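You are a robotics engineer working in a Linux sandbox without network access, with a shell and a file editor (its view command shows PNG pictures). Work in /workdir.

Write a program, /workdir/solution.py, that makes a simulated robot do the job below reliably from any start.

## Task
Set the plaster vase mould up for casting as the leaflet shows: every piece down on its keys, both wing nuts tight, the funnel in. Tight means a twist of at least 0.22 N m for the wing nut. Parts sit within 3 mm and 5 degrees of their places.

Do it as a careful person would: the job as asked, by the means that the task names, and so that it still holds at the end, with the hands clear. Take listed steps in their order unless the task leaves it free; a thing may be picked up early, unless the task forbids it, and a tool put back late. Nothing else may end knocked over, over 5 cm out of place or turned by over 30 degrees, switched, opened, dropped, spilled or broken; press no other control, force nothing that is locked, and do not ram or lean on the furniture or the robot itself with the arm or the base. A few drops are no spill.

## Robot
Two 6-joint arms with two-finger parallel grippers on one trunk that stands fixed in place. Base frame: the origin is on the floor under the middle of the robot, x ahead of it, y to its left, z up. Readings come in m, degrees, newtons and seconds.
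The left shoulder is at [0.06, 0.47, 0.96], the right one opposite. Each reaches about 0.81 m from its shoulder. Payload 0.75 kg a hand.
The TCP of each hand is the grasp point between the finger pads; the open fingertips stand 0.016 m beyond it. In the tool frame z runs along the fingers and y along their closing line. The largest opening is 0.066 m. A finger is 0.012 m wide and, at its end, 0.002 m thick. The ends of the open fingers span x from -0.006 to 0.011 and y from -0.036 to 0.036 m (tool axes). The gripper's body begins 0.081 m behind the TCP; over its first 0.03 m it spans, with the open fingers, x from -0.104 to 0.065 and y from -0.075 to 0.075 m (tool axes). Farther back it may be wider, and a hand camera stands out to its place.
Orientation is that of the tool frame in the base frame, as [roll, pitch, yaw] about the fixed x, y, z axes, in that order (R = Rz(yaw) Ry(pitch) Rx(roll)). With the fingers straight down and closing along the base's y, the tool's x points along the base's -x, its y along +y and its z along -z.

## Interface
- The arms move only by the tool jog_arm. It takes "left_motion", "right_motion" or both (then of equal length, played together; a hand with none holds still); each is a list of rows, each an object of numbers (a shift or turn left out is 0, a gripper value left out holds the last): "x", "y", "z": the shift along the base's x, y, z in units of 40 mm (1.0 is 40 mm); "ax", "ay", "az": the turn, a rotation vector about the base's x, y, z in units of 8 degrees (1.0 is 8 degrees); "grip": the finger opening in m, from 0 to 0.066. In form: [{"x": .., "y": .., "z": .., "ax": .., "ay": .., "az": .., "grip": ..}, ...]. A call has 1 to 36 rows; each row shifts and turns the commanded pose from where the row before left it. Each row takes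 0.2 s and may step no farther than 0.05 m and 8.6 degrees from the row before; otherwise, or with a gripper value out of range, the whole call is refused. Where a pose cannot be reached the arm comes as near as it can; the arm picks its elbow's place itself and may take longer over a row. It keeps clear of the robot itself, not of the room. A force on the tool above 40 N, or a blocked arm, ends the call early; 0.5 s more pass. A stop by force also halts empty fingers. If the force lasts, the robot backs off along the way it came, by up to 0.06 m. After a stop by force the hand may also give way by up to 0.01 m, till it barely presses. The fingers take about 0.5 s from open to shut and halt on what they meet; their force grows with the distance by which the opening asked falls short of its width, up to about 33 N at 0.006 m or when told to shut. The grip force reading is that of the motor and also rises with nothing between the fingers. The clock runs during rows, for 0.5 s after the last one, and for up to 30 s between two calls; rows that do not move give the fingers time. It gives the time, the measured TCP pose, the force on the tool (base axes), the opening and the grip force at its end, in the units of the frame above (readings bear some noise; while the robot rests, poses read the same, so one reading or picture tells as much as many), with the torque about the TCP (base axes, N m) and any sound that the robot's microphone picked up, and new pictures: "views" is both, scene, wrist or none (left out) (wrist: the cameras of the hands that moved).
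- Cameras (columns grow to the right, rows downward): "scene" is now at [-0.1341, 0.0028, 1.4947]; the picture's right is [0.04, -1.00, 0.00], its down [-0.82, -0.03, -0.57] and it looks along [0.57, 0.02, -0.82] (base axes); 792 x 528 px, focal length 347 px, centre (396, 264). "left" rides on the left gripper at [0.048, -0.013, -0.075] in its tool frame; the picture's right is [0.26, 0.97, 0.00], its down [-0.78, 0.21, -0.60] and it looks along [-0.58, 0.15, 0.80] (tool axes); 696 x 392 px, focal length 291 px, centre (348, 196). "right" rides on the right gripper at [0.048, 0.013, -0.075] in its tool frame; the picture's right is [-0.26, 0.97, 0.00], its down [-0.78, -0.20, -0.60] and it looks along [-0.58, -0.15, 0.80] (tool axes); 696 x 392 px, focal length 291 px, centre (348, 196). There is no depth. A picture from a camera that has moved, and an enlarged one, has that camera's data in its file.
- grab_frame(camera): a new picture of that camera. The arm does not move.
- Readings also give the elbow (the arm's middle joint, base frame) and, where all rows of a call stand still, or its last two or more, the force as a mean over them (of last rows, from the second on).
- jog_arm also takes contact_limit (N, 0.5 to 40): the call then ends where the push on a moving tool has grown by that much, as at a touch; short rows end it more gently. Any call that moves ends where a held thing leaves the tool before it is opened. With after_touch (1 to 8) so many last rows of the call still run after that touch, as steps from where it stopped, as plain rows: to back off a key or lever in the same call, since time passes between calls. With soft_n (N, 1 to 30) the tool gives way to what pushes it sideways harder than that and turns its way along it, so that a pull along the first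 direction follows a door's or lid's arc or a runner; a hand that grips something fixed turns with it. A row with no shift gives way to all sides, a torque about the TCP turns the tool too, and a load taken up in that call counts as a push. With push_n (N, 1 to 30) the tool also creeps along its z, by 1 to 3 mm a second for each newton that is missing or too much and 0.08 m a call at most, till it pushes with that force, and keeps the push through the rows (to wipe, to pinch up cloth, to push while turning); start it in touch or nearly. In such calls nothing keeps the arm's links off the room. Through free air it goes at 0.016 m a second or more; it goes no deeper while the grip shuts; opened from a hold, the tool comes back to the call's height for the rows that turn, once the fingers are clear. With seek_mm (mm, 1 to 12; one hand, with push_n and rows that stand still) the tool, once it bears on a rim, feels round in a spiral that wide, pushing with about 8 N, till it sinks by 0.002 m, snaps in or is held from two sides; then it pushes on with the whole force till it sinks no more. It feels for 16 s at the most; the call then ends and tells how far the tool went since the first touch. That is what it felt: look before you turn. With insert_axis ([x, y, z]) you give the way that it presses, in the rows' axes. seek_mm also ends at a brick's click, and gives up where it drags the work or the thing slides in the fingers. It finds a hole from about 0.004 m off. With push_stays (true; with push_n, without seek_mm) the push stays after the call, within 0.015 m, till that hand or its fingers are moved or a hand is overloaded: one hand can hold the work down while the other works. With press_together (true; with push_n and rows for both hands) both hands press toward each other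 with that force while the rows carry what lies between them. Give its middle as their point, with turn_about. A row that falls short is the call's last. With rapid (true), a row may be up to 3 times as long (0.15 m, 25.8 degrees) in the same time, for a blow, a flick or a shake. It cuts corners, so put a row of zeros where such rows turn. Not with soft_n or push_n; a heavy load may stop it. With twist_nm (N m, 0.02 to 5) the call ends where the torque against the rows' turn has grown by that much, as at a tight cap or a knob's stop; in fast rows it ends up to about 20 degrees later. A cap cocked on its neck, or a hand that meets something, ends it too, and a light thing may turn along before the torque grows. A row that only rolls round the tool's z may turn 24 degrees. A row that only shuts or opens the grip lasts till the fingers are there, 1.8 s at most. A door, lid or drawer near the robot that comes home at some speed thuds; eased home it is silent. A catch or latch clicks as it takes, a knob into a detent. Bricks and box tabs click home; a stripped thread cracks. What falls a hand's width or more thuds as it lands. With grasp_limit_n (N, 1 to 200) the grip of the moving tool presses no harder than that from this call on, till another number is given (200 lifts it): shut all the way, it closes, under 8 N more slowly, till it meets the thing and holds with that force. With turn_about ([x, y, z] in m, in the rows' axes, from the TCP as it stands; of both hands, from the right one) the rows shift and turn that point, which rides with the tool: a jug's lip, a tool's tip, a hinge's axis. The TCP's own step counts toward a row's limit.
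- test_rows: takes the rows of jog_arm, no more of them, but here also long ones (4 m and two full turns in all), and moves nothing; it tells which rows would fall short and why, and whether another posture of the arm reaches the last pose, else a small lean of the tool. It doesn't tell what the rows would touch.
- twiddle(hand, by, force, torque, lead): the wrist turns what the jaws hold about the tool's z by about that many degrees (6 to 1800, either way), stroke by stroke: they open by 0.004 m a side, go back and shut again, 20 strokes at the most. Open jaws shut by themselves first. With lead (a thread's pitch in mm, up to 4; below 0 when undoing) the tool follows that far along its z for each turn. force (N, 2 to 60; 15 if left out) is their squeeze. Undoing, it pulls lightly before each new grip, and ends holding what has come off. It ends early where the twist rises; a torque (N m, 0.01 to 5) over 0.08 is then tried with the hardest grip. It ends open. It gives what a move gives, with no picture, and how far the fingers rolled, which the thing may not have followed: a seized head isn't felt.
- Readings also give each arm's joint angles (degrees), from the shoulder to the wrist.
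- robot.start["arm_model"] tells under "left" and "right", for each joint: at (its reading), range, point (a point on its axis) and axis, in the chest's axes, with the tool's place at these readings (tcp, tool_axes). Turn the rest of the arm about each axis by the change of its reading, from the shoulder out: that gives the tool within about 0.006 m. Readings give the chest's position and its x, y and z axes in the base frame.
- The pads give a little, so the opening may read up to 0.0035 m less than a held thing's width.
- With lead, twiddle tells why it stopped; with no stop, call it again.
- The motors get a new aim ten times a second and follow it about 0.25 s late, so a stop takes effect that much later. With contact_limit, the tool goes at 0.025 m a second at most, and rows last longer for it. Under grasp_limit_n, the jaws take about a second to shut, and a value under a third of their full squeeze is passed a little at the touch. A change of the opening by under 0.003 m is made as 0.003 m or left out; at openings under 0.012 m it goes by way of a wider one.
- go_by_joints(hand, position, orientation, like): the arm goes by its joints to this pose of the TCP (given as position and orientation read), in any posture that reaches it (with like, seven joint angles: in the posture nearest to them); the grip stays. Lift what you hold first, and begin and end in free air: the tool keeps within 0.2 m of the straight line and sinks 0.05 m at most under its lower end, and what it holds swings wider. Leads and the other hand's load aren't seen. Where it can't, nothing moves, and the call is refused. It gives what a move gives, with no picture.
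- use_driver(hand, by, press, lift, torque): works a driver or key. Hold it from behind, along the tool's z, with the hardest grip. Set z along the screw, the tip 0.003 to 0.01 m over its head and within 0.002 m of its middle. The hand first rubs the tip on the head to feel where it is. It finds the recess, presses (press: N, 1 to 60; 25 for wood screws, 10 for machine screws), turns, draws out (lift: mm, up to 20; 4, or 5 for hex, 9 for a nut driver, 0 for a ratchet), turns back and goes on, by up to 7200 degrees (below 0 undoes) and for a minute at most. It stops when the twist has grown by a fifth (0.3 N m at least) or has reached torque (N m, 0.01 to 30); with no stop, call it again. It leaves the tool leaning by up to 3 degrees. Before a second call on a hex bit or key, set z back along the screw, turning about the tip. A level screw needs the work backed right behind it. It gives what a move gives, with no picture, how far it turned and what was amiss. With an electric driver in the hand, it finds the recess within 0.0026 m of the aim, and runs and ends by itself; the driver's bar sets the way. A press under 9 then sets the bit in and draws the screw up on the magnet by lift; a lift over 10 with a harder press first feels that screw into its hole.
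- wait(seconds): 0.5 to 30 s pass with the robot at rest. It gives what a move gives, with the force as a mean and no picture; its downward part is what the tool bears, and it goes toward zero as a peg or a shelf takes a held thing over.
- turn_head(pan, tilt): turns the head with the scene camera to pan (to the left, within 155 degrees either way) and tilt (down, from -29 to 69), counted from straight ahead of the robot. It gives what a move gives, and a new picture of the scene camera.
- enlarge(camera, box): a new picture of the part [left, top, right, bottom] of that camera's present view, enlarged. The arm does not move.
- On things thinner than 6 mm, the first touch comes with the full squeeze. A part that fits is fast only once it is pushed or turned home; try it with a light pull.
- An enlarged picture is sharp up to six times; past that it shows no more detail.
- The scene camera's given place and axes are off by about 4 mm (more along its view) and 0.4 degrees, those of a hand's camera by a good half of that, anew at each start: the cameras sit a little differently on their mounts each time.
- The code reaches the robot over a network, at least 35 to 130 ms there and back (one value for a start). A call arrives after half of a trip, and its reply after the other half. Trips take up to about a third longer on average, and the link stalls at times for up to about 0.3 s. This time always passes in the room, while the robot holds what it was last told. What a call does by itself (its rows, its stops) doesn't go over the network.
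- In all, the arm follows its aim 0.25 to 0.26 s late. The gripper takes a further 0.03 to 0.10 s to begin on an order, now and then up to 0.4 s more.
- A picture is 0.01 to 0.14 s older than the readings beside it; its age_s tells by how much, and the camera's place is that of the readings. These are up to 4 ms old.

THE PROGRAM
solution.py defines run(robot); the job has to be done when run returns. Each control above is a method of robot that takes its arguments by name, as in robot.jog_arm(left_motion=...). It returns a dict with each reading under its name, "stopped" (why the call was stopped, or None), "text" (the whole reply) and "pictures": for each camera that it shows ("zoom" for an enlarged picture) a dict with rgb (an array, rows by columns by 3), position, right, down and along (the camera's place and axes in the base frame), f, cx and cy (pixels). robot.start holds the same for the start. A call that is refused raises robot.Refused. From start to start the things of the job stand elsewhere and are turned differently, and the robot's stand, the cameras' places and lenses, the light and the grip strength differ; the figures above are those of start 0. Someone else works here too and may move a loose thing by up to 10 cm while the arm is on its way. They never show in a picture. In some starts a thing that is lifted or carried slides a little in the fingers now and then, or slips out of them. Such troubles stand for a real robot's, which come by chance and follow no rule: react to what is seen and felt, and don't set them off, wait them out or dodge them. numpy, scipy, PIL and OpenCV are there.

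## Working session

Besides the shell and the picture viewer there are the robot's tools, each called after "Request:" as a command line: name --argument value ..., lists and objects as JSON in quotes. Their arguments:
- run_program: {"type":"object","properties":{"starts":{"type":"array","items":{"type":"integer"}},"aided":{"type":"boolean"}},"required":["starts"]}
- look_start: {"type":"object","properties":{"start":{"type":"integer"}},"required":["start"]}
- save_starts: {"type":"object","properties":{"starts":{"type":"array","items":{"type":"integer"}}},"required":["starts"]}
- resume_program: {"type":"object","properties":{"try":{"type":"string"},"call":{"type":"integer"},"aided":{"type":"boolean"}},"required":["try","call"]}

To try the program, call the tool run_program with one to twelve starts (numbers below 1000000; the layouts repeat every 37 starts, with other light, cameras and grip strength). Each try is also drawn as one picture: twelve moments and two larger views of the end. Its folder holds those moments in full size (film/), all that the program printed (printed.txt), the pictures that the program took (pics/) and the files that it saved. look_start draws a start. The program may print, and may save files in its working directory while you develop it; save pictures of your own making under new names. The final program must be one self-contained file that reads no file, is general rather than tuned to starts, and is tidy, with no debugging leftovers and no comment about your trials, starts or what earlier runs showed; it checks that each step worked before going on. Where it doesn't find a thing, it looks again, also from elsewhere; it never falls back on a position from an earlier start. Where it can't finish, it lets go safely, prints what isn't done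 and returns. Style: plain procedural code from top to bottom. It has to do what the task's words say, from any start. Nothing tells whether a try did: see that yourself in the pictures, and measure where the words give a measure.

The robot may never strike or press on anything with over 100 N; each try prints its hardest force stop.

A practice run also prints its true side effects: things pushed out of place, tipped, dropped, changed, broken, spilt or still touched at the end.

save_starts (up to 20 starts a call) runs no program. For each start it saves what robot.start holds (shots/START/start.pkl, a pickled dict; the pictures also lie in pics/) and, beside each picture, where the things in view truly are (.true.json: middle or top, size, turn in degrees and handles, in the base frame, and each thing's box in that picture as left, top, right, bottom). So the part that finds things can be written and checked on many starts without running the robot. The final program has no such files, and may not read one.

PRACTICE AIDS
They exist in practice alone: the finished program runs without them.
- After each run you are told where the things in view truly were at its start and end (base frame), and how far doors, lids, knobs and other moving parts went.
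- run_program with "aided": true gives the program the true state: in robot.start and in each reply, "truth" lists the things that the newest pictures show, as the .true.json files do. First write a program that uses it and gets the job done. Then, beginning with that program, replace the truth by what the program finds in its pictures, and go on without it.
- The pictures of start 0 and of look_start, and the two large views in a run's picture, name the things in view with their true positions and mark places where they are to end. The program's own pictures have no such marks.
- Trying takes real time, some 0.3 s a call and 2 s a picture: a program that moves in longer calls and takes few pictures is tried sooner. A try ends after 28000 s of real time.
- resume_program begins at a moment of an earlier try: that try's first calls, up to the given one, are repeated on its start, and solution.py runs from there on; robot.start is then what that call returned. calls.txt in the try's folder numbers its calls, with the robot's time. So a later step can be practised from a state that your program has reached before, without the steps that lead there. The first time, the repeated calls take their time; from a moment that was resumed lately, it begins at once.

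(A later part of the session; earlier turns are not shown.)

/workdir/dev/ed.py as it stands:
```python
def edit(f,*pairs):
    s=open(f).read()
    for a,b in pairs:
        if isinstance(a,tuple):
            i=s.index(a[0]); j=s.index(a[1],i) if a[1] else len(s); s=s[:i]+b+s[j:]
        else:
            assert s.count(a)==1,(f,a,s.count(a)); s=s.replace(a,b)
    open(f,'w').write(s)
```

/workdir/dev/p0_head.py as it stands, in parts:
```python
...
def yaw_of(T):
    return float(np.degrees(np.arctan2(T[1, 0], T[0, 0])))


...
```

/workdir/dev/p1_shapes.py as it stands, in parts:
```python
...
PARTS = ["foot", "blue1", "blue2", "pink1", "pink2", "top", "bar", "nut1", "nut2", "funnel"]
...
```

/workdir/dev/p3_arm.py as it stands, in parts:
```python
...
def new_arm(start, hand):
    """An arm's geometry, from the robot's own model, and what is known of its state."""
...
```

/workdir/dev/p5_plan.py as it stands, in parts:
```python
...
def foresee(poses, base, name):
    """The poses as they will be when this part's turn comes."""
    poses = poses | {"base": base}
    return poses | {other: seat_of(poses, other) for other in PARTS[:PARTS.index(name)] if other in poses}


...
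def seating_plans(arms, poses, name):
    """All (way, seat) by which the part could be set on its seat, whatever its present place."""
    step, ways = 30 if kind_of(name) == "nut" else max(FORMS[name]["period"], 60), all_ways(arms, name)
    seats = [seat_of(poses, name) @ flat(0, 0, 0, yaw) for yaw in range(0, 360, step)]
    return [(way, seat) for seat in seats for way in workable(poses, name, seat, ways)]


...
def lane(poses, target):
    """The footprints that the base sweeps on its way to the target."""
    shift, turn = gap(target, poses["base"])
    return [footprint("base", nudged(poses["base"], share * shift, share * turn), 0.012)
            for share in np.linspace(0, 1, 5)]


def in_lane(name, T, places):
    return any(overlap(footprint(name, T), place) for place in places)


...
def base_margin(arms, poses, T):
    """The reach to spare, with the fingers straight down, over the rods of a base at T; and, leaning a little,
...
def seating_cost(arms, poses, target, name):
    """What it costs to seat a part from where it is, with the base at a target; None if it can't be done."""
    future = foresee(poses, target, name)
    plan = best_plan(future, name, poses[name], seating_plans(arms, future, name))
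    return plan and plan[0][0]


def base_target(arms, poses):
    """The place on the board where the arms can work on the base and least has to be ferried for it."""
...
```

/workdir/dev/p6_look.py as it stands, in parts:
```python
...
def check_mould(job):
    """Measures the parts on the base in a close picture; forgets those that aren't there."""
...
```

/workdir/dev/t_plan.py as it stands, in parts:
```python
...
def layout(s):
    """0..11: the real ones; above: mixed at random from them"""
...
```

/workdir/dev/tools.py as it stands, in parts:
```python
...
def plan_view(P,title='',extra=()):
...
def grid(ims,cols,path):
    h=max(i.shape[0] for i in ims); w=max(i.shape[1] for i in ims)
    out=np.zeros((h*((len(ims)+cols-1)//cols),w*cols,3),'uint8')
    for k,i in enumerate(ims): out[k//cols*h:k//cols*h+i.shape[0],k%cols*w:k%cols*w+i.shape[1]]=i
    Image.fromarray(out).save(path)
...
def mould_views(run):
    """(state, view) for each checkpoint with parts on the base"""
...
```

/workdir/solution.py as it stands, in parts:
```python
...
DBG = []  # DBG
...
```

```bash
cd /workdir/dev; cat p9_run.py build.py tools.py t_sight.py
```

```text
# ---------------------------------------------------------------- the job

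ROUNDS, SETBACKS = 50, 14
LOOKOUTS = [(0.3, 0.3, 0), (0.46, 0.22, -70), (0.3, 0.1, 0), (0.36, 0.25, 60)]  # x, y and heading, for the left hand


def find_board(job):
    """Turns the head till it shows the ware board; tells whether it does."""
    for pan, tilt in ((0, 52), (0, 45), (12, 56), (-12, 56)):
        picture = job.robot.turn_head(pan=pan, tilt=tilt)["pictures"]["scene"]
        job.whole, job.poses["head"] = make_view(picture, "head", np.eye(4)), camera_pose(picture)
        board = search([(job.whole, overhead(job.whole, job.poses, (0.47, 0), (1.0, 1.3), 0.005))], job.poses, "board")
        if board is not None:
            job.poses["board"] = board
            return True
    return False


def look_around(job):
    """Finds all things with the hands out of the way, and missing ones with the hands' cameras;
    notes which parts are in place and gives the things that stay missing."""
    for arm in job.arms:
        park(job, arm)
    missing = survey(job)
    for arm in job.arms:
        if arm.mount is None:
            travel(job, arm, upright(job.poses["board"][:3, 3] + (-0.06, 0.26 * arm.side, 0.16), 0))
            find_mount(job, arm)
            park(job, arm)
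    wanted = [name for name in missing if name not in job.sought or name in ["base"] + still_to_do(job)[:1]]
    for arm in job.arms:
        for x, y, heading in LOOKOUTS:
            if set(wanted) & set(missing) and travel(job, arm, upright((x, y * arm.side, 0.99), heading * arm.side)):
                missing = search_by_hand(job, arm, missing)
        park(job, arm)
    job.sought = missing
    for name in PARTS:
        if kind_of(name) != "nut" and "base" not in missing and is_seated(job.poses, name):
            job.poses[name] = flat(*job.poses[name][:2, 3], seat_of(job.poses, name)[2, 3], yaw_of(job.poses[name]))
            job.done.add(name)
    return missing


def ferry(job, name, target):
    plan = clearing_plan(job.arms, job.poses, name, target)
    if not plan:
        return False
    part, (cost, arm, hold), goal = plan
    dbg("FERRY", part, arm.name, round(cost, 1), goal[:2, 3].round(3), job.reply["time_s"])  # DBG
    return pick(job, arm, part, hold) and put_down(job, arm, goal)


def still_to_do(job):
    """The parts that are not in place and the nuts that are not tight, in the leaflet's order."""
    return ([name for name in PARTS[:-1] if name not in job.done]
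            + [name for name in ("nut2", "nut1") if name in job.done - job.tight] + ["funnel"] * ("funnel" not in job.done))


def next_move(job, name):
    """Does the next thing toward seating this part; tells whether it went as planned."""
    poses, arms = job.poses, job.arms
    if on_rod(poses, name):
        if name in job.done and not job.tight and job.line_ups < 3 and not near(raised(poses["top"], 0.016), poses["bar"], 0.0012):
            job.line_ups += 1
            return line_up(job)
        return work_nut(job, name)
    if not job.done:
        if base_margin(arms, poses, poses["base"]) > -0.003:
            job.target = poses["base"]
        elif job.target is None:
            job.target = base_target(arms, poses)
        blocker = first_to_clear(arms, poses, job.target)
        if blocker:
            return ferry(job, blocker, job.target)
        if job.target is not poses["base"]:
            plan = rod_plan(arms, poses, job.target)
            dbg("SLIDE", job.target[:2, 3].round(3), round(yaw_of(job.target)), plan and (plan[1][:2, 3].round(3), round(yaw_of(plan[1]))), job.reply["time_s"])  # DBG
            return bool(plan) and slide_base(job, *plan)
    plan = best_plan(poses, name, poses[name], seating_plans(arms, poses, name))
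    if not plan:
        return ferry(job, name, poses["base"])
    (cost, arm, hold), seat = plan
    dbg("SEAT", name, arm.name, round(cost, 1), job.reply["time_s"])  # DBG
    if not (pick(job, arm, name, hold) and put_on(job, arm, seat)):
        return False
    release(job, arm)
    poses[name], job.turned[name] = raised(seat, THREAD * (kind_of(name) == "nut")), 0.0
    return True


class Counted:  # DBG
    truths = []  # DBG
    def __init__(self, robot): self.robot, self.calls, self.start, self.Refused = robot, 0, robot.start, robot.Refused  # DBG
    def __getattr__(self, name):  # DBG
        def call(**k):  # DBG
            self.calls += 1; r = getattr(self.robot, name)(**k)  # DBG
            if name == "enlarge": self.truths = self.truths[-3:] + [r.get("truth", [])]  # DBG
            return r  # DBG
        return call  # DBG
def checkpoint(job, tag):  # DBG
    import pickle  # DBG
    pickle.dump({k: v for k, v in vars(job).items() if k != "robot"} | {"calls": job.robot.calls}, open(f"state_{job.robot.calls}.pkl", "wb")); dbg("CALL", job.robot.calls, tag, job.reply["time_s"])  # DBG
    for t in {str(t["centre"]): t for ts in job.robot.truths[-1:] for t in ts}.values():  # DBG
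        kind = {'mould clamp base':'base','white mould foot':'foot','blue mould half':'blue','pink mould half':'pink','yellow mould top':'top','wooden clamp bar':'bar','green slip funnel':'funnel','wing nut':'nut'}.get(t["name"])  # DBG
        if kind:  # DBG
            true = np.r_[t["centre"][:2], t["foot_top_z"][0]]; off = min([T[:3, 3] - true for n, T in job.poses.items() if kind_of(n) == kind] or [np.ones(3)], key=size)  # DBG
            if size(off) > 0.011 or abs(off[2]) > 0.003: dbg("  TRUTH", kind, t["centre"], t["foot_top_z"], t["yaw"], "belief off", (off / MM).round())  # DBG
RESUME = None  # DBG
STOP = "none"  # DBG


def run(robot):
    robot = Counted(robot)  # DBG
    job = SimpleNamespace(robot=robot, arms=[new_arm(robot.start, hand) for hand in ("left", "right")] if not RESUME else [],  # DBG
                          poses={}, done=set(), tight=set(), turned={"nut1": 0.0, "nut2": 0.0}, idle={"nut1": [], "nut2": []}, target=None, sought=[], line_ups=0)  # DBG
    if RESUME: import pickle; vars(job).update(pickle.load(open(RESUME, "rb"))); robot.calls = job.calls  # DBG
    #FINAL job = SimpleNamespace(robot=robot, arms=[new_arm(robot.start, hand) for hand in ("left", "right")], poses={},
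    #FINAL                       done=set(), tight=set(), turned={"nut1": 0.0, "nut2": 0.0}, idle={"nut1": [], "nut2": []},
    #FINAL                       target=None, sought=[], line_ups=0)
    note(job, robot.start)
    for arm in job.arms:
        park(job, arm)
    if "board" not in job.poses and not find_board(job):
        print("Not done: the ware board was not found.")
        return
    setbacks = 0
    for turn in range(ROUNDS + 1):
        missing, left = look_around(job), still_to_do(job)
        checkpoint(job, f"{left[:1]} missing {missing}")  # DBG
        if left[:1] == [STOP]: break  # DBG
        if not left or setbacks == SETBACKS or turn == ROUNDS:
            break
        if "base" in missing or left[0] in missing or not next_move(job, left[0]):
            setbacks, job.target = setbacks + 1, None
            dbg("SETBACK", setbacks, left[0], job.reply["time_s"])  # DBG
            for arm in job.arms:
                let_go(job, arm)
    print("Not done: " + ", ".join(left) + "." if left else "The mould is set up.")
    print("setbacks", setbacks, "rounds", turn, "t", job.reply["time_s"])  # DBG
"""build.py [resume=RUN/state_N] [stop=part] [extra files]: concatenates the parts into solution.py"""
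import glob,sys
opts=dict(a.split('=') for a in sys.argv[1:] if '=' in a)
parts=sorted(glob.glob('/workdir/dev/p[0-9]_*.py'))
src=''.join(open(f).read() for f in parts+['/workdir/dev/'+a for a in sys.argv[1:] if '=' not in a])
if 'resume' in opts: src=src.replace('RESUME = None',f"RESUME = '/workdir/runs/{opts['resume']}.pkl'")
if 'stop' in opts: src=src.replace('STOP = "none"',f"STOP = '{opts['stop']}'")
open('/workdir/solution.py','w').write(src); compile(src,'solution.py','exec'); print(len(src.splitlines()),'lines')
import sys,json,pickle,glob,time
sys.path.insert(0,'/workdir/dev')
from sheet import sheet
from PIL import Image
for _f in sorted(glob.glob('/workdir/dev/p[0-9]_*.py')): exec(compile(open(_f).read(),_f,'exec'))
np.set_printoptions(precision=4,suppress=True,linewidth=170)
def loadpic(path):
    c=json.load(open(path+'.json')); c['rgb']=np.array(Image.open(path+'.png').convert('RGB')); return c
def overlay(view,poses,names,forms,scale=1):
    im=cv2.resize(view['rgb'],None,fx=scale,fy=scale,interpolation=cv2.INTER_CUBIC).clip(0,255).astype('uint8')
    for n in names:
        own,px,nr,d=visible_edges(view,poses,n,forms)
        for p in px: cv2.circle(im,tuple(((p+.5)*scale*16-8).astype(int)),12,(255,0,0),-1,cv2.LINE_AA,4)
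    return im
def tpose(t):
    return flat(t['centre'][0],t['centre'][1],t['foot_top_z'][0],t['yaw'])
KIND={'mould clamp base':'base','white mould foot':'foot','blue mould half':'blue','pink mould half':'pink','yellow mould top':'top','wooden clamp bar':'bar','green slip funnel':'funnel','wing nut':'nut','mould ware board':'board'}
def truth(things):
    P={}
    for t in things:
        k=KIND.get(t['name'])
        if k is None: continue
        if k in('blue','pink','nut'): k+='2' if k+'1' in P else '1'
        P[k]=tpose(t)
    return P
def start_truth(s): return truth(json.load(open(f'/workdir/shots/{s%37}/pics/000_scene.true.json'))['things'])
def read_pose(r,h):
    T=np.eye(4); T[:3,:3]=Rotation.from_euler('xyz',r[h+'_orientation'],degrees=True).as_matrix(); T[:3,3]=r[h+'_position']; return T
def plan_view(P,title='',extra=()):
    im=np.full((330,620,3),255,'uint8'); px=lambda p:(int(310-p[1]*600),int(330-(p[0]-.18)*600))
    for n,T in list(P.items())+list(extra):
        k=n.rstrip('12*')
        if k not in SHAPES: continue
        d=SHAPES[k]['dims']/2
        c=carry(T,np.array([[1,1,0],[1,-1,0],[-1,-1,0],[-1,1,0]])*d)
        col=(255,0,0) if n.endswith('*') else {'blue':(0,0,255),'pink':(255,0,255),'top':(200,200,0),'funnel':(0,160,0),'bar':(140,70,0),'board':(255,170,0)}.get(k,(0,0,0))
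        cv2.polylines(im,[np.array([px(p) for p in c])],True,col,1,cv2.LINE_AA)
        if k in('blue','pink'):
            c=carry(T,[[0,0,0],[.028,0,0]]); cv2.line(im,px(c[0]),px(c[1]),(255,0,0))
        if k=='board': cv2.circle(im,px(carry(T,[.2,0,0])),9,col)
    for y in(.47,-.47): cv2.circle(im,px((.06,y)),int(.59*600),(180,180,180))
    cv2.putText(im,title,(5,15),0,.5,(0,0,0)); return im
def grid(ims,cols,path):
    h=max(i.shape[0] for i in ims); w=max(i.shape[1] for i in ims)
    out=np.zeros((h*((len(ims)+cols-1)//cols),w*cols,3),'uint8')
    for k,i in enumerate(ims): out[k//cols*h:k//cols*h+i.shape[0],k%cols*w:k%cols*w+i.shape[1]]=i
    Image.fromarray(out).save(path)
def dbg(*a): DBG.append(' '.join(str(x) for x in a))
def show(*a,**k): pass
def keep_sight(*a): pass
class Replay:
    def __init__(self,run,call):
        self.dir=f'/workdir/runs/{run}/pics/'; self.call=call
        self.first=int(open(f'/workdir/runs/{run}/first').read()) if glob.glob(f'/workdir/runs/{run}/first') else 0
    def pic(self,cam):
        self.call+=1; return loadpic(self.dir+f'{self.call-self.first:03d}_{cam}')
    def grab_frame(self,camera): return {'pictures':{camera:self.pic(camera)}}
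    def enlarge(self,camera,box): return {'pictures':{'zoom':self.pic('zoom')}}
def load_sight(run,f,done):
    kind,poses,arm,args=pickle.load(open(f,'rb')); call=int(f[:-4].split('_')[-1])
    st=pickle.load(open(sorted(glob.glob(f'/workdir/runs/{run}/state_*.pkl'))[0],'rb'))
    return kind,SimpleNamespace(robot=Replay(run,call),poses=poses,done=set(done),whole=st['whole'],arms=[arm]),arm,args
class Seq:
    """robot that replays the given pictures"""
    def __init__(self,paths): self.paths=list(paths)
    def grab_frame(self,camera): return {'pictures':{camera:loadpic(self.paths.pop(0))}}
    def enlarge(self,camera,box): return {'pictures':{'zoom':loadpic(self.paths.pop(0))}}
def sights(run):
    """all sights of a run, by order: (file, kind, job, arm, args)"""
    import os
    d=f'/workdir/runs/{run}/'
    pics=sorted((p[:-4] for p in glob.glob(d+'pics/*.png')),key=lambda p:int(os.path.basename(p).split('_')[0]))
    idx=[k for k,p in enumerate(pics) if p.endswith(('left','right'))][2:]
    st=pickle.load(open(sorted(glob.glob(d+'state_*.pkl'))[0],'rb')); at=0
    for f in sorted(glob.glob(d+'s[0-9]*.pkl')):
        kind,poses,arm,args=pickle.load(open(f,'rb'))[:4]
        off=lambda k:size(np.array(json.load(open(pics[k]+'.json'))['position'])-(arm.read@arm.told_mount)[:3,3])
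        while at<len(idx) and (off(idx[at])>0.004 or not pics[idx[at]].endswith(arm.name)): at+=1
        if at==len(idx): return
        k=idx[at]; at+=1
        done={n for n in PARTS if is_seated(poses,n) and n!=arm.held and kind_of(n)!='nut'}
        yield os.path.basename(f),kind,SimpleNamespace(robot=Seq(pics[k:k+2]),poses=poses,done=done,whole=st['whole'],arms=[arm]),arm,args
def mould_views(run):
    """(state, view) for each checkpoint with parts on the base"""
    import os
    d=f'/workdir/runs/{run}/'
    pics=sorted((os.path.basename(p)[:-4] for p in glob.glob(d+'pics/*.png')),key=lambda p:int(p.split('_')[0]))
    zs={int(p.split('_')[0]):p for p in pics if p.endswith('zoom')}
    last=[zs[n] for n in zs if all(n-k in zs for k in (1,2,3)) and n+1 not in zs]
    sts=[pickle.load(open(f,'rb')) for f in sorted(glob.glob(d+'state_*.pkl'),key=lambda f:int(f[:-4].split('_')[-1]))]
    sts=[s for s in sts if any(on_mould(s['poses'],n) for n in PARTS)]
    return [(s,make_view(loadpic(d+'pics/'+p),'head',np.eye(4))) for s,p in zip(sts,last)]
def stack_offsets(s,view):
    poses=dict(s['poses']); names=[n for n in PARTS[:7] if n in s['done']]
    for n in names: poses[n]=seat_of(poses,n)@flat(0,0,0,180*(abs(wrap(yaw_of(poses[n])-yaw_of(seat_of(poses,n))))>90))
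    seats={n:poses[n] for n in names}
    free={'head':(poses['head'],(4,4,4,.4,.4,.4))}|{n:(poses[n],(2,2,.05,.05,.05,2)) for n in names}
    sup=fit([(view,n) for n in ['base']+names],poses,FORMS,free,(2,1.2,.7,.4,.3,.25))
    return {n:gap(poses[n],seats[n]) for n in names},sup,poses
"""t_sight.py tag mode starts...: replays recorded sights (mode first|all); results in /tmp/sights/tag_N.pkl"""
import os; os.environ['OMP_NUM_THREADS']='1'; os.environ['OPENBLAS_NUM_THREADS']='1'
__name__='x'; exec(open('/workdir/dev/x_err.py').read()); cv2.setNumThreads(1)
exec(open('/workdir/dev/p0_head.py').read().split('def dbg')[0].split('SHOWN = [0]  # DBG')[1].replace('SHOWN[0] += 1; cv2.imwrite(f"o{SHOWN[0]:03d}_{tag}.jpg", np.hstack(ims)); dbg(f"      [o{SHOWN[0]:03d}]")','cv2.imwrite(OUT[0],np.hstack(ims))'))
OUT=['']; os.makedirs('/tmp/sights',exist_ok=True)
def bench(tag,mode,s,batch='021',only=None,limit=200):
    run=f'{batch}_start{s}'; old={x.n:x for x in records(run)}; model={}; out=[]; last={}
    for f,kind,job,arm,args in sights(run):
        n=int(f[1:4])
        if n>limit or (mode=='first' and args[-1]) or (only and n not in only): continue
        arm.offsets,arm.spread=model.get(arm.name,(np.zeros(9),np.diag(OFFSETS**2)))
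        if not args[-1]: arm.error=expected_error(arm,arm.angles)
        if kind=='load': job.done|={a for a in args[0] if a!='base'}
        if kind=='thing' and args[0] in('nut1','nut2') and on_mould(job.poses,args[0]): job.done|={a for a in ('nut1','nut2') if a!=args[0] and on_rod(job.poses,a)}
        DBG.clear(); t0=time.time(); OUT[0]=f'/tmp/sights/{s}_{n}.jpg'; name=arm.held or args[0]
        try: ok=(sight_thing if kind=='thing' else sight_load)(job,arm,*args)
        except Exception as e: print('ERR',s,n,repr(e)); continue
        model[arm.name]=arm.offsets,arm.spread
        line=[l for l in DBG if l.startswith('   sight')]; v=[float(x) for x in re.findall(r'-?\d+\.?\d*',line[0])] if line else [0]*13
        out.append(dict(s=s,n=n,kind=kind,name=name,again=args[-1],ok=ok,share=v[0],err=np.array(v[1:7]),inn=np.array(v[7:13]),old=n in old and (old[n].share,old[n].err),t=time.time()-t0,log=list(DBG)))
    pickle.dump(out,open(f'/tmp/sights/{tag}_{s}.pkl','wb')); return out
if len(sys.argv)>3:
    for s in sys.argv[3:]: bench(sys.argv[1],sys.argv[2],int(s))
```

```bash
cd /workdir/dev; python3 - <<'E'
from ed import edit
edit('tools.py',("whole=st['whole'],arms=[arm]),arm,args\ndef mould_views","whole=st['whole'],arms=[arm],turned={'nut1':0.,'nut2':0.}),arm,args\ndef mould_views"))
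E
cat r_sight.py; cat > t_mould.py <<'E'
import os; os.environ['OMP_NUM_THREADS']='1'; os.environ['OPENBLAS_NUM_THREADS']='1'
exec(open('/workdir/dev/tools.py').read())
for s in sys.argv[1:]:
    for st,view in mould_views(f'021_start{s}'):
        job=SimpleNamespace(**({'turned':{'nut1':0.,'nut2':0.}}|st)); job.poses=dict(job.poses); job.done=set(job.done); job.tight=set(job.tight)
        job.turned={'nut1':0.,'nut2':0.}|dict(job.turned)
        scene_view=lambda job,points:view
        DBG.clear(); t0=time.time(); before=set(job.done)
        check_mould(job)
        print(s,st['calls'],len(before),'lost',before-job.done,round(time.time()-t0,1),'|'.join(d.strip() for d in DBG)[:200])
E
(python3 t_mould.py 0 2 4 > /tmp/m1.txt 2>&1 &) ; python3 t_mould.py 8 9 > /tmp/m2.txt 2>&1; sleep 5; cat /tmp/m1.txt /tmp/m2.txt
```

```text
import pickle,glob,sys,numpy as np
np.set_printoptions(precision=1,suppress=True,linewidth=170)
R=[r for f in sorted(glob.glob(f'/tmp/sights/{sys.argv[1]}_*.pkl')) for r in pickle.load(open(f,'rb'))]
lim=float(sys.argv[2]) if len(sys.argv)>2 else .7
for kind in('thing','load'):
    for name in ('base','foot','blue','pink','top','bar','nut','funnel'):
        r=[x for x in R if x['kind']==kind and x['name'].rstrip('12')==name]
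        if r: print(kind,name,len(r),'share',np.percentile([x['share']*100 for x in r],[0,10,50,90]).round(),'t',np.mean([x['t'] for x in r]).round(1))
for x in R:
    if x['share']<lim: print(x['s'],x['n'],x['kind'],x['name'],x['share'],'old',x['old'] and x['old'][0],'inn',x['inn'],' '.join(l.split(']')[-1] if 'thing' in l else l[:12] if 'hold' in l else l[7:] for l in x['log'] if 'sight' not in l)[:120])
0 224 1 lost set() 0.1 firm
0 255 2 lost set() 0.1 firm
0 289 3 lost set() 0.2 firm
0 322 4 lost set() 0.2 firm
0 355 5 lost set() 0.2 firm
0 389 6 lost set() 0.3 firm top:0.96[0.6 0. ]
0 421 7 lost set() 0.3 firm top:0.98[ 0.5 -0. ] bar:0.97[-1.   0.2]
0 548 8 lost set() 0.3 firm top:0.99[0.4 0. ] bar:0.97[-1.2  0.3]|mould nut1 0.89 1 [0.2 0.2 0.9] [-0.5 -0.6  2.1]
0 669 9 lost set() 0.3 firm top:1.00[ 0.2 -0.9] bar:0.95[-1.  -0.6]|mould nut1 0.92 1 [0.2 0.1 0.9] [-0.4 -0.6  2.2]|mould nut2 0.94 1 [ 1.1  0.  -0.5] [   0.5    0.9 -147.8]
0 729 9 lost set() 0.5 firm top:1.00[ 0.2 -1.3] bar:0.98[-0.8 -0.9]|mould nut1 0.89 1 [0.2 0.  0.8] [-0.3 -0.4  2.2]|mould nut2 0.94 1 [ 0.7 -0.  -1.4] [   0.5    0.7 -114.3]
0 789 9 lost set() 0.6 firm top:1.00[ 0.1 -1.1] bar:0.96[-1.1 -0.7]|mould nut1 0.94 1 [ 0.2  0.6 -0.5] [ 1.3 -0.8 26. ]|mould nut2 0.92 1 [ 0.6 -0.  -1.3] [   0.5    0.4 -114.3]
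0 810 9 lost set() 0.6 firm top:1.00[ 0.1 -1.1] bar:0.95[-1.1 -0.7]|mould nut1 0.94 1 [ 0.2  0.6 -0.5] [ 1.3 -0.7 26. ]|mould nut2 0.93 1 [ 0.4  0.  -1.1] [   0.6    0.7 -114.4]
0 845 10 lost set() 0.6 firm top:0.99[ 0.1 -1.1] bar:0.93[-1.  -0.7]|mould nut1 0.94 1 [ 0.2  0.6 -0.5] [ 1.4 -0.7 26.1]|mould nut2 0.92 1 [ 0.4 -0.  -1.2] [   0.6    0.6 -114.4]
2 166 1 lost set() 0.1 firm
2 200 2 lost set() 0.1 firm
2 232 3 lost set() 0.2 firm
2 264 4 lost set() 0.2 firm
2 320 5 lost set() 0.2 firm
2 377 6 lost set() 0.2 firm top:1.00[0.4 0.2]
2 408 7 lost set() 0.3 firm top:1.00[0.1 0.2] bar:0.96[ 0.2 -0.2]
2 530 8 lost set() 0.3 firm top:1.00[0.2 0.4] bar:0.96[0.3 0.1]|mould nut1 0.93 1 [-1.1  0.1  1.8] [ -0.1  -0.9 -28. ]
2 671 9 lost set() 0.3 firm top:1.00[ 0.5 -0.3] bar:0.96[-2.1  0.7]|mould nut1 0.94 1 [-1.1  0.   1.1] [ -0.   -1.1 -28.1]|mould nut2 0.93 1 [-0.6 -0.1  0.4] [ 0.1 -1.3  4. ]
2 723 9 lost set() 0.5 firm top:1.00[ 1.7 -0.5] bar:0.94[-0.6  0.6]|mould nut1 0.94 1 [-1.1 -0.   1.3] [ -0.1  -0.8 -28.2]|mould nut2 0.94 1 [-0.4 -0.2 -0.8] [ 0.5 -0.6 48.9]
2 771 9 lost set() 0.6 firm top:0.99[ 1.5 -0.3] bar:0.92[-0.8  0.8]|mould nut1 0.92 1 [-0.8  0.3 -0.1] [ 1.1 -1.  36.6]|mould nut2 0.94 1 [-0.4 -0.2 -0.8] [ 0.5 -0.7 48.9]
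2 796 9 lost set() 0.6 firm top:0.99[ 1.4 -0.3] bar:0.94[-0.9  0.8]|mould nut1 0.93 1 [-0.8  0.3 -0.2] [ 1.1 -1.  36.8]|mould nut2 0.93 1 [-1.1 -0.  -0.1] [ 0.9 -0.6 48.8]
2 896 9 lost set() 0.5 firm top:0.99[ 1.5 -0.3] bar:0.94[-0.8  0.8]|mould nut1 0.93 1 [-0.8  0.3 -0.1] [ 1.1 -1.1 36.7]|mould nut2 0.93 1 [-1.1 -0.  -0. ] [ 0.8 -0.7 48.8]
2 1001 9 lost set() 0.5 firm top:0.99[ 1.5 -0.3] bar:0.92[-0.8  0.8]|mould nut1 0.86 1 [-0.9  0.3  0. ] [ 0.8 -0.8 35.7]|mould nut2 0.93 1 [-1.1 -0.  -0. ] [ 0.9 -0.8 48.8]
2 1108 9 lost set() 0.5 firm top:1.00[ 1.5 -0.3] bar:0.92[-0.8  0.8]|mould nut1 0.91 1 [-0.8  0.3  0.1] [ 0.9 -1.2 36.3]|mould nut2 0.93 1 [-1.1 -0.1 -0. ] [ 0.8 -0.5 48.9]
2 1219 9 lost set() 0.5 firm top:1.00[ 1.5 -0.3] bar:0.92[-0.8  0.8]|mould nut1 0.93 1 [-0.8  0.3 -0. ] [ 1.2 -1.  36.8]|mould nut2 0.93 1 [-1.1 -0.1  0. ] [ 0.8 -0.6 48.9]
2 1319 9 lost set() 0.5 firm top:1.00[ 1.5 -0.3] bar:0.95[-0.8  0.8]|mould nut1 0.93 1 [-0.8  0.3 -0. ] [ 1.1 -1.2 36.7]|mould nut2 0.93 1 [-1.1 -0.  -0. ] [ 0.9 -0.8 49. ]
2 1364 9 lost set() 0.5 firm top:1.00[ 1.5 -0.3] bar:0.93[-0.8  0.8]|mould nut1 0.93 1 [-0.8  0.3 -0.1] [ 1.1 -1.1 36.7]|mould nut2 0.93 1 [-1.1 -0.  -0. ] [ 0.9 -0.8 49. ]
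2 1410 9 lost set() 0.5 firm top:1.00[ 1.4 -0.3] bar:0.94[-0.8  0.8]|mould nut1 0.93 1 [-0.8  0.3 -0.1] [ 1.1 -1.1 36.7]|mould nut2 0.93 1 [-1.1 -0.1 -0.1] [ 0.8 -0.7 49. ]
2 1519 9 lost set() 0.5 firm top:1.00[ 1.6 -0.3] bar:0.93[-0.7  0.8]|mould nut1 0.92 1 [-0.8  0.4  0.1] [ 1.4 -1.2 37.1]|mould nut2 0.93 1 [-1.1 -0.1  0.1] [ 0.9 -0.6 49. ]
2 1628 9 lost set() 0.5 firm top:1.00[ 1.6 -0.3] bar:0.90[-0.7  0.8]|mould nut1 0.92 1 [-0.8  0.3  0. ] [ 1.4 -1.2 36.9]|mould nut2 0.94 1 [-1.1 -0.1  0.1] [ 0.9 -0.6 49.1]
2 1728 9 lost set() 0.5 firm top:1.00[ 1.5 -0.3] bar:0.90[-0.8  0.8]|mould nut1 0.93 1 [-0.9  0.4 -0.1] [ 1.4 -0.9 37.1]|mould nut2 0.93 1 [-1.1 -0.  -0. ] [ 1.  -0.6 49.2]
2 1835 9 lost set() 0.5 firm top:1.00[ 1.5 -0.3] bar:0.91[-0.8  0.8]|mould nut1 0.93 1 [-0.9  0.4 -0.1] [ 1.4 -0.9 37.2]|mould nut2 0.93 1 [-1.1 -0.  -0. ] [ 1.1 -0.6 49.3]
2 1938 9 lost set() 0.5 firm top:1.00[ 1.4 -0.3] bar:0.91[-0.9  0.8]|mould nut1 0.93 1 [-0.8  0.3 -0.2] [ 1.3 -0.8 37.2]|mould nut2 0.93 1 [-1.1 -0.1 -0.1] [ 1.  -0.5 49.3]
4 854 1 lost set() 0.1 firm
4 904 2 lost set() 0.1 firm
4 957 3 lost set() 0.1 firm
4 1009 4 lost set() 0.2 firm
4 1064 5 lost set() 0.2 firm
4 1105 5 lost set() 0.2 firm
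4 1173 6 lost set() 0.2 firm top:0.97[-0.1  0.7]
4 1225 7 lost set() 0.3 firm top:0.95[-0.1  0.8] bar:0.98[-0.8  1.4]
4 1361 8 lost set() 0.3 firm top:0.95[-0.3  1.3] bar:0.98[-0.8 -0.6]|mould nut1 0.92 1 [-0.1  0.4  1.6] [   0.5   -0.3 -146.5]
4 1498 8 lost set() 0.3 firm top:1.00[-1.3  2. ] bar:0.98[-1.  -0.1]|mould nut1 0.92 1 [-0.1  0.4  1.7] [   0.6   -0.2 -146.3]|mould nut2 0.92 1 [0.4 0.  1.6] [   0.2    0.1 -112. ]
8 198 1 lost set() 0.1 firm
8 229 2 lost set() 0.1 firm
8 263 3 lost set() 0.1 firm
8 296 4 lost set() 0.2 firm
8 330 5 lost set() 0.2 firm
8 363 6 lost set() 0.2 firm top:1.00[1.3 0.3]
8 428 7 lost set() 0.2 firm top:1.00[1.4 0.2] bar:0.98[0.2 0.9]
8 480 8 lost {'nut1'} 2.4 firm top:0.98[1.3 0.3] bar:0.97[0.1 0.9]|mould nut1 0.95 4 [  5.  -14.   -3.3] [ 0.3 -0.8 39.3]
8 570 8 lost {'nut1'} 0.6 firm top:1.00[1.2 0.3] bar:0.94[-0.4  1. ]|mould nut1 0.94 1 [  1.3  -8.2 -10.6] [ 2.5 -1.1 25. ]
8 659 8 lost {'nut1'} 0.6 firm top:1.00[1.2 0.4] bar:0.93[-0.4  1. ]|mould nut1 0.92 1 [  1.2  -8.2 -10.6] [ 2.4 -0.9 24.9]
8 746 8 lost {'nut1'} 0.5 firm top:1.00[1.2 0.3] bar:0.95[-0.4  1. ]|mould nut1 0.92 1 [  1.3  -8.2 -10.6] [ 2.8 -1.  25. ]
8 831 8 lost {'nut1'} 0.6 firm top:1.00[1.2 0.3] bar:0.95[-0.4  1. ]|mould nut1 0.94 1 [  1.3  -8.2 -10.5] [ 2.6 -1.1 25.1]
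8 916 8 lost {'nut1'} 0.6 firm top:1.00[1.2 0.3] bar:0.95[-0.4  1. ]|mould nut1 0.94 1 [  1.3  -8.2 -10.5] [ 2.5 -1.1 24.8]
8 1006 8 lost {'nut1'} 0.6 firm top:1.00[1.2 0.3] bar:0.94[-0.4  1. ]|mould nut1 0.92 1 [  1.3  -8.3 -10.5] [ 2.3 -0.9 24.9]
8 1095 8 lost {'foot', 'bar', 'nut1', 'pink1', 'top'} 2.8 firm foot:0.47[-0.5 -3.7] blue1:0.53[-6.2 -0.6] pink1:0.49[-0.9  0.1] top:0.37[ 0.3 -3.4] bar:0.35[-0.1 -2. ]|mould foot 0.91 1 [ 4.2 -0.8  0.9] [-1.6  0.2  1.9]|mould pink1 0.84 1 [5.3 0.1 1.3] [-0.7
8 1247 9 lost {'nut1'} 2.8 firm top:1.00[1.9 1. ] bar:0.90[ 2.8 -0.8]|mould nut1 0.92 4 [ -2.4 -13.7   5.2] [ 4.9 -1.4 24.5]|mould nut2 0.88 1 [-2.1 -0.3  1.1] [ -0.   -1.  -54.2]
8 1340 9 lost {'nut1'} 1.7 firm top:1.00[1.9 1.1] bar:0.91[ 2.8 -0.7]|mould nut1 0.94 4 [  0.7 -17.    1.9] [  4.4   0.2 -21.9]|mould nut2 0.92 1 [-2.9 -0.2  2. ] [ -0.3  -0.7 -54.3]
8 1362 9 lost {'nut1'} 3.5 firm top:1.00[1.9 1.2] bar:0.88[ 3.  -0.5]|mould nut1 0.92 4 [  0.3 -17.    3.1] [  1.1  -6.2 157.9]|mould nut2 0.91 1 [-2.9 -0.1  1.9] [ -0.3  -0.6 -54.3]
8 1388 9 lost {'nut1'} 3.9 firm top:1.00[1.9 1.3] bar:0.88[ 3.1 -0.4]|mould nut1 0.93 4 [  0.2 -16.9   3.4] [  1.3  -6.6 157.9]|mould nut2 0.88 1 [-2.9 -0.1  1.9] [ -0.4  -0.6 -54.3]
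8 1423 9 lost {'nut1'} 4.1 firm top:1.00[1.8 1.3] bar:0.87[ 3.  -0.4]|mould nut1 0.94 4 [  1.3 -16.7   2.1] [  1.4  -6.3 157.8]|mould nut2 0.89 1 [-2.9 -0.1  1.9] [ -0.4  -0.7 -54.3]
8 1433 9 lost {'nut1'} 3.6 firm top:1.00[1.8 1.3] bar:0.88[ 3.  -0.4]|mould nut1 0.92 4 [ -0.2 -17.1   3.9] [  1.3  -6.1 157.7]|mould nut2 0.89 1 [-2.9 -0.1  1.9] [ -0.4  -0.7 -54.3]
8 1445 9 lost {'nut1'} 3.6 firm top:1.00[1.8 1.3] bar:0.88[ 3.  -0.4]|mould nut1 0.94 4 [  1.2 -16.7   2.1] [  1.7  -6.2 157.8]|mould nut2 0.9 1 [-2.9 -0.2  1.9] [ -0.4  -0.6 -54.3]
8 1457 9 lost {'nut1'} 3.4 firm top:1.00[1.9 1.3] bar:0.88[ 3.1 -0.4]|mould nut1 0.94 4 [  1.1 -16.7   2.3] [  1.8  -6.3 157.8]|mould nut2 0.88 1 [-2.9 -0.1  1.9] [ -0.5  -0.7 -54.3]
9 242 1 lost set() 0.1 firm
9 272 2 lost set() 0.1 firm
9 308 3 lost set() 0.1 firm
9 374 4 lost set() 0.2 firm
9 408 5 lost set() 0.2 firm
9 440 6 lost set() 0.2 firm top:1.00[0.7 0.7]
9 505 6 lost set() 0.2 firm top:1.00[0.4 0.5]|mould bar 0.95 1 [-0.7  0.  10.8] [-7.3 -0.1 -2. ]
9 541 6 lost set() 0.2 firm top:0.62[0.7 0.7]
9 565 6 lost set() 0.2 firm top:0.61[0.7 0.7]
9 589 6 lost set() 0.2 firm top:0.59[0.7 0.7]
9 613 6 lost set() 0.2 firm top:0.59[0.7 0.7]
9 637 6 lost set() 0.2 firm top:0.61[0.7 0.7]
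9 661 6 lost set() 0.2 firm top:0.60[0.7 0.7]
9 685 6 lost set() 0.2 firm top:0.61[0.7 0.7]
9 709 6 lost set() 0.3 firm top:0.60[0.7 0.7]
9 733 6 lost set() 0.2 firm top:0.61[0.7 0.7]
9 757 6 lost set() 0.2 firm top:0.60[0.7 0.7]
9 781 6 lost set() 0.2 firm top:0.60[0.7 0.7]
```

```bash
cd /workdir/dev; grep -n -i funnel ../runs/021_start4/dbg.txt | head -20; grep -n -i "funnel" ../runs/021_start8/dbg.txt | head; ls ../runs/021_start4 | head -30; cat ev.sh v.sh
```

```text
9:  search funnel 0.99 (array([0.317, 0.041, 0.75 ]), -2)
19:   thing [-0.1 -0.4 -0.1] [-0.   0.  -0.1] bar:1.00/256 funnel:0.88/40 base:0.78/123 board:0.87/507
22:   thing [ 0.5 -0.9 -0.1] [-0.   0.  -0.3] bar:0.99/260 funnel:0.95/39 base:0.72/92 board:0.89/505
38:FERRY funnel right 0.0 [ 0.369 -0.262] 103.0
39:   thing [-0.2 -0.1  0.1] [ 0. -0.  0.] funnel:1.00/211 base:0.96/240 board:0.85/210
42:   thing [-0.3 -0.1  0.1] [0.  0.  0.2] funnel:0.99/211 base:0.97/226 board:0.86/187
47:  grip funnel short 0.2 width 0.0488 12.3 [-0.2  0.1 -0.8]
49:   load Hfunnel:0.47/139 nut1:0.86/186 nut2:0.91/219 board:1.00/176
53:   load Hfunnel:0.54/179 nut1:0.97/245 nut2:0.92/49 board:1.00/278
57:  gone funnel 0.28
58:  search funnel 0.36 (array([ 0.385, -0.242,  0.76 ]), 0)
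61:  search funnel 0.41 (array([0.534, 0.355, 0.76 ]), -7)
64:  search funnel 0.39 (array([0.694, 0.027, 0.75 ]), -8)
67:  search funnel None False
70:  search funnel 0.32 (array([0.56 , 0.408, 0.76 ]), 0)
73:  search funnel 0.53 (array([ 0.377, -0.26 ,  0.76 ]), 0)
76:  search funnel 0.38 (array([0.699, 0.013, 0.75 ]), 0)
79:  search funnel 0.35 (array([ 0.455, -0.11 ,  0.76 ]), 1)
82:  search funnel 0.5 (array([ 0.4  , -0.247,  0.76 ]), 0)
83:CALL 97 ['foot'] missing ['funnel'] 199.9
9:  search funnel 0.82 (array([ 0.411, -0.152,  0.76 ]), 0)
58:   thing [-1.4  5.3 -0. ] [-0.   0.   0.7] nut1:0.92/260 funnel:0.31/13 board:0.74/210
61:   thing [-1.  -1.3 -0.1] [-0.  -0.  -0.7] nut1:0.89/260 funnel:0.45/62 board:0.97/123
80:   thing [ 0.1 -1.4  0.1] [-0.   0.   3.1] nut1:0.88/271 funnel:0.48/108 base:0.74/130 board:0.38/167
83:   thing [0.7 0.2 0.1] [-0.   0.  -0.5] nut1:0.92/272 funnel:0.55/71 base:0.43/112 board:0.44/217
136:   load Hfoot:0.96/275 base:0.98/173 funnel:0.94/216 board:0.82/372
144:   load Hfoot:0.95/270 base:0.98/172 funnel:0.94/214 board:0.80/332
149:   load Hfoot:0.95/268 base:0.98/171 funnel:0.92/213 board:0.80/328
166:   load Hblue1:1.00/93 base:0.97/39 foot:0.97/34 funnel:1.00/12 board:1.00/371
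170:   load Hblue1:0.99/87 base:0.99/108 foot:0.94/17 funnel:0.75/204 board:0.76/315
calls.txt
dbg.txt
film
film.png
moves.txt
o001_mount.jpg
o002_mount.jpg
o003_sight.jpg
o004_sight.jpg
o005_sight.jpg
o006_sight.jpg
o007_sight.jpg
o008_sight.jpg
o009_sight.jpg
o010_sight.jpg
o011_search.jpg
o012_search.jpg
o013_search.jpg
o014_search.jpg
o015_search.jpg
o016_search.jpg
o017_search.jpg
o018_search.jpg
o019_sight.jpg
o020_sight.jpg
o021_sight.jpg
o022_sight.jpg
o023_search.jpg
o024_search.jpg
o025_search.jpg
#!/bin/bash
# ev.sh run: events only
W=200 ./v.sh $1 | grep -E "SETBACK|FERRY|SLIDE|SOUND|STOPPED|LOST|PUT|gone${X:+|$X}" | sed -E 's/; the commanded pose is now the measured one \[\]//; s/hand out of reach, approached as far as the arm can//' | cut -c1-${C:-130}
#!/bin/bash
# v.sh rundir [from-line]: compact debug view
grep -v '  search' /workdir/runs/$1/dbg.txt | cut -c1-${W:-150} | awk '/^ *\[o/{printf " %s",$1;next}{printf "\n%s",$0}' | sed -E 's/ +/ /g; s/\[ /[/g; s/ \]/]/g' | tail -n +${2:-1}; echo
```

```bash
cd /workdir/dev; cat t_plan.py; (timeout 560 python3 t_plan.py 12 13 14 15 16 17 18 19 > /tmp/p1.txt 2>&1 &); timeout 500 python3 t_plan.py 20 21 22 23 24 25 26 27 > /tmp/p2.txt 2>&1; sleep 20; cat /tmp/p1.txt /tmp/p2.txt | cut -c1-260
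```

```text
import os; os.environ['OMP_NUM_THREADS']='1'; os.environ['OPENBLAS_NUM_THREADS']='1'
exec(open('/workdir/dev/tools.py').read())
def desc(way):
    c,arm,h=way; return f"{arm.name[0]}{c:.0f}"
def layout(s):
    """0..11: the real ones; above: mixed at random from them"""
    if s<12: return start_truth(s)
    rng=np.random.default_rng(s); L=[start_truth(k) for k in range(12)]; rel=lambda k,n:inv(L[k]['board'])@L[k][n]
    B=flat(rng.uniform(.42,.495),rng.uniform(-.08,.115),TABLE,-90+rng.normal()*.7); P={'board':B}
    for n in PARTS[1:5]: P[n]=B@rel(0,n)
    for n in ['base','foot','bar','top','funnel','nut1','nut2']:
        while True:
            T=B@rel(rng.integers(12),n); j=.02 if n=='base' else .03
            if n!='base' or rng.random()<.4: T=nudged(T,np.r_[rng.normal(size=2)*j,0],(0,0,rng.normal()*(40 if n in('base','bar') else 90)))
            if over_board(B,T[:3,3],.0) and not any(overlap(footprint(n,T,.012),footprint(o,P[o])) for o in P if o!='board') and not overlap(footprint(n,T),ring_place(P)): break
        P[n]=T
    return P
def simulate(s,P):
    st=pickle.load(open(f'/workdir/shots/{s%12}/start.pkl','rb')); arms=[new_arm(st,h) for h in('left','right')]
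    P0=dict(P); log=[]; t0=time.time(); ok=True; job=SimpleNamespace(arms=arms,poses=P,done=set(),tight=set(),target=None,reply={'time_s':0},turned={},line_ups=0,idle={}); rng=np.random.default_rng(s)
    g=globals(); n=[0]
    def pick(job,arm,name,hold): arm.held,arm.hold=name,hold; log.append(f'{name}.{arm.name[0]}'); return True
    def put_down(job,arm,goal): P[arm.held]=nudged(goal,np.r_[rng.normal(size=2)*.0015,0]); arm.held=None; log[-1]='F:'+log[-1]; n[0]+=1; return True
    def put_on(job,arm,seat): log[-1]+=f'{np.degrees(np.arccos(-arm.hold[2,2])):.0f}'; job.done.add(arm.held); return True
    def release(job,arm): arm.held=None
    def slide_base(job,ways,goal): P['base']=nudged(goal,np.r_[rng.normal(size=2)*.003,0],(0,0,rng.normal()*2)); log.append(f'S{goal[:2,3].round(2)}{yaw_of(goal):.0f}'); return True
    g.update(pick=pick,put_down=put_down,put_on=put_on,release=release,slide_base=slide_base); P1=None
    for it in range(26):
        left=[p for p in PARTS if p not in job.done]
        if job.done and P1 is None: P1=dict(P)
        if not left: break
        if not next_move(job,left[0]): log.append('STUCK '+left[0]); break
    ok=not left
    print(s,'ok' if ok else 'FAIL',round(time.time()-t0),'s',n[0],'ferries',' '.join(log),flush=True)
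    return plan_view(P0,str(s),[(n+'*',T) for n,T in (P1 or P).items() if not near(T,P0[n],.001)]),ok
if __name__=='__main__':
    ss=[int(a) for a in sys.argv[1:]] or range(12)
    grid([simulate(s,layout(s))[0] for s in ss],3,f'/tmp/plans{ss[0]}.png')
12 FAIL 92 s 26 ferries F:nut2.r F:nut2.r F:nut2.r F:nut2.r F:nut2.r F:nut2.r F:nut2.r F:nut2.r F:nut2.r F:nut2.r F:nut2.r F:nut2.r F:nut2.r F:nut2.r F:nut2.r F:nut2.r F:nut2.r F:nut2.r F:nut2.r F:nut2.r F:nut2.r F:nut2.r F:nut2.l F:nut2.l F:nut2.l F:nut2.l
13 FAIL 104 s 26 ferries F:bar.l F:funnel.r F:pink1.l F:funnel.r F:funnel.r F:funnel.r F:funnel.r F:funnel.r F:funnel.r F:funnel.r F:pink1.l F:pink1.l F:pink1.l F:pink1.l F:pink1.l F:pink1.l F:pink1.l F:pink1.l F:pink1.l F:pink1.l F:pink1.l F:pink1.l F:pink1.l
14 ok 26 s 2 ferries F:bar.r F:pink1.l S[0.4 0. ]-91 foot.l10 blue1.l10 blue2.l0 pink1.l0 pink2.l10 top.r10 bar.r10 nut1.r30 nut2.r0 funnel.r10
15 ok 38 s 3 ferries F:bar.l F:funnel.r F:funnel.r S[0.38 0.06]-91 foot.l10 blue1.l0 blue2.l0 pink1.l0 pink2.l0 top.r20 bar.l0 nut1.r40 nut2.r0 funnel.r20
16 ok 29 s 1 ferries F:bar.r S[0.37 0.  ]-89 foot.l10 blue1.l10 blue2.l0 pink1.l0 pink2.l0 top.r30 bar.r10 nut1.r20 nut2.r0 funnel.r10
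20 ok 26 s 1 ferries F:bar.l S[0.4 0. ]-89 foot.l10 blue1.l10 blue2.l0 pink1.l10 pink2.l0 top.r10 bar.l10 nut1.r30 nut2.r0 funnel.r10
21 FAIL 81 s 26 ferries F:bar.r F:nut1.r F:nut1.r F:nut1.r F:nut1.r F:nut1.r F:nut1.r F:nut1.r F:nut1.r F:nut1.r F:nut1.r F:nut1.r F:nut1.r F:nut1.r F:nut1.r F:nut1.r F:nut1.r F:nut1.r F:nut1.r F:nut1.r F:nut1.r F:nut1.r F:nut1.r F:nut1.r F:nut1.r F:nut1.r
22 ok 28 s 2 ferries F:bar.r F:pink1.l S[0.37 0.02]-76 foot.l10 blue1.l10 blue2.l0 pink1.l10 pink2.l0 top.r10 bar.r10 nut1.r10 nut2.r20 funnel.r10
23 ok 25 s 1 ferries F:bar.l S[ 0.38 -0.01]-90 foot.l10 blue1.l10 blue2.l0 pink1.l10 pink2.l0 top.r0 bar.l10 nut1.r20 nut2.r0 funnel.r10
24 ok 24 s 1 ferries F:nut1.l S[0.4  0.03]-91 foot.l10 blue1.l0 blue2.l0 pink1.l0 pink2.l0 top.r10 bar.r10 nut1.l10 nut2.r0 funnel.r20
25 ok 26 s 2 ferries F:blue1.l F:pink1.l S[0.42 0.01]-112 foot.l10 blue1.l10 blue2.l0 pink1.l0 pink2.l20 top.r10 bar.r10 nut1.r40 nut2.r0 funnel.r20
26 ok 30 s 2 ferries F:bar.r F:pink1.l S[ 0.37 -0.02]-89 foot.l10 blue1.l10 blue2.l0 pink1.l20 pink2.l0 top.r0 bar.r0 nut1.r0 nut2.r20 funnel.r0
27 ok 31 s 2 ferries F:bar.l F:pink1.l S[ 0.37 -0.02]-89 foot.l10 blue1.l10 blue2.l0 pink1.l10 pink2.l0 top.r0 bar.l10 nut1.r0 nut2.r20 funnel.r0
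```

```bash
cd /workdir/dev; sleep 45; cat /tmp/p1.txt | cut -c1-220 | tail -3; cat > x_pl.py <<'E'
__name__='x'; exec(open('/workdir/dev/t_plan.py').read())
ims=[]
for s in map(int,sys.argv[1:]):
    P=layout(s); st=pickle.load(open(f'/workdir/shots/{s%12}/start.pkl','rb')); arms=[new_arm(st,h) for h in('left','right')]
    T=base_target(arms,P); ims.append(plan_view(P,str(s),[('base*',T)]))
    print(s,T[:2,3],yaw_of(T),base_margin(arms,P,T),{n:seating_cost(arms,P,T,n) for n in PARTS},[n for n in PARTS if in_lane(n,P[n],lane(P,T))])
    print({n:len(seating_plans(arms,foresee(P,T,n),n)) for n in PARTS})
grid(ims,3,'/tmp/a.png')
E
python3 x_pl.py 12 13 21
```

```text
16 ok 29 s 1 ferries F:bar.r S[0.37 0.  ]-89 foot.l10 blue1.l10 blue2.l0 pink1.l0 pink2.l0 top.r30 bar.r10 nut1.r20 nut2.r0 funnel.r10
17 ok 29 s 3 ferries F:foot.l F:bar.r F:pink1.l S[ 0.39 -0.01]-95 foot.l10 blue1.l10 blue2.l0 pink1.l0 pink2.l20 top.r0 bar.r10 nut1.r30 nut2.r0 funnel.r10
18 ok 27 s 1 ferries F:bar.r S[0.4  0.01]-90 foot.l10 blue1.l10 blue2.l0 pink1.l10 pink2.l0 top.r10 bar.r10 nut1.r30 nut2.r0 funnel.r10
12 [0.41 0.06] -142.30741656930306 0.01952321918640966 {'foot': np.float64(3.4423937526344206), 'blue1': np.float64(0.15745351948733252), 'blue2': np.float64(0.09754276713407035), 'pink1': np.float64(0.17045802420693262), 'pink2': np.float64(0.09759927983741051), 'top': np.float64(2.148124904426229), 'bar': np.float64(0.13479111901334173), 'nut1': None, 'nut2': np.float64(1.3206669968743163), 'funnel': np.float64(2.3033669086420008)} []
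{'foot': 20, 'blue1': 10, 'blue2': 10, 'pink1': 70, 'pink2': 54, 'top': 408, 'bar': 236, 'nut1': 278, 'nut2': 512, 'funnel': 516}
13 [0.39 0.1 ] -88.05960485121314 0.011711764063180653 {'foot': np.float64(3.2249399005051176), 'blue1': np.float64(0.03561785948779089), 'blue2': np.float64(0.7103461585419293), 'pink1': np.float64(0.30823517994524285), 'pink2': np.float64(0.7104576163768007), 'top': np.float64(2.901760397473359), 'bar': None, 'nut1': None, 'nut2': np.float64(1.0128238980982986), 'funnel': np.float64(2.262863484500012)} ['bar']
{'foot': 20, 'blue1': 9, 'blue2': 9, 'pink1': 52, 'pink2': 49, 'top': 326, 'bar': 186, 'nut1': 386, 'nut2': 388, 'funnel': 600}
21 [0.4  0.04] -91.25043186611782 0.017345900523773175 {'foot': np.float64(3.2683866822670917), 'blue1': np.float64(0.02975664604337638), 'blue2': np.float64(0.7198580000295478), 'pink1': np.float64(0.8979362085348185), 'pink2': np.float64(0.7200469417125889), 'top': None, 'bar': np.float64(3.2862813382356113), 'nut1': np.float64(0.00893893150514891), 'nut2': np.float64(4.390790617059161), 'funnel': np.float64(1.0006947695896993)} ['bar']
{'foot': 22, 'blue1': 10, 'blue2': 10, 'pink1': 49, 'pink2': 51, 'top': 312, 'bar': 174, 'nut1': 366, 'nut2': 386, 'funnel': 528}
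```

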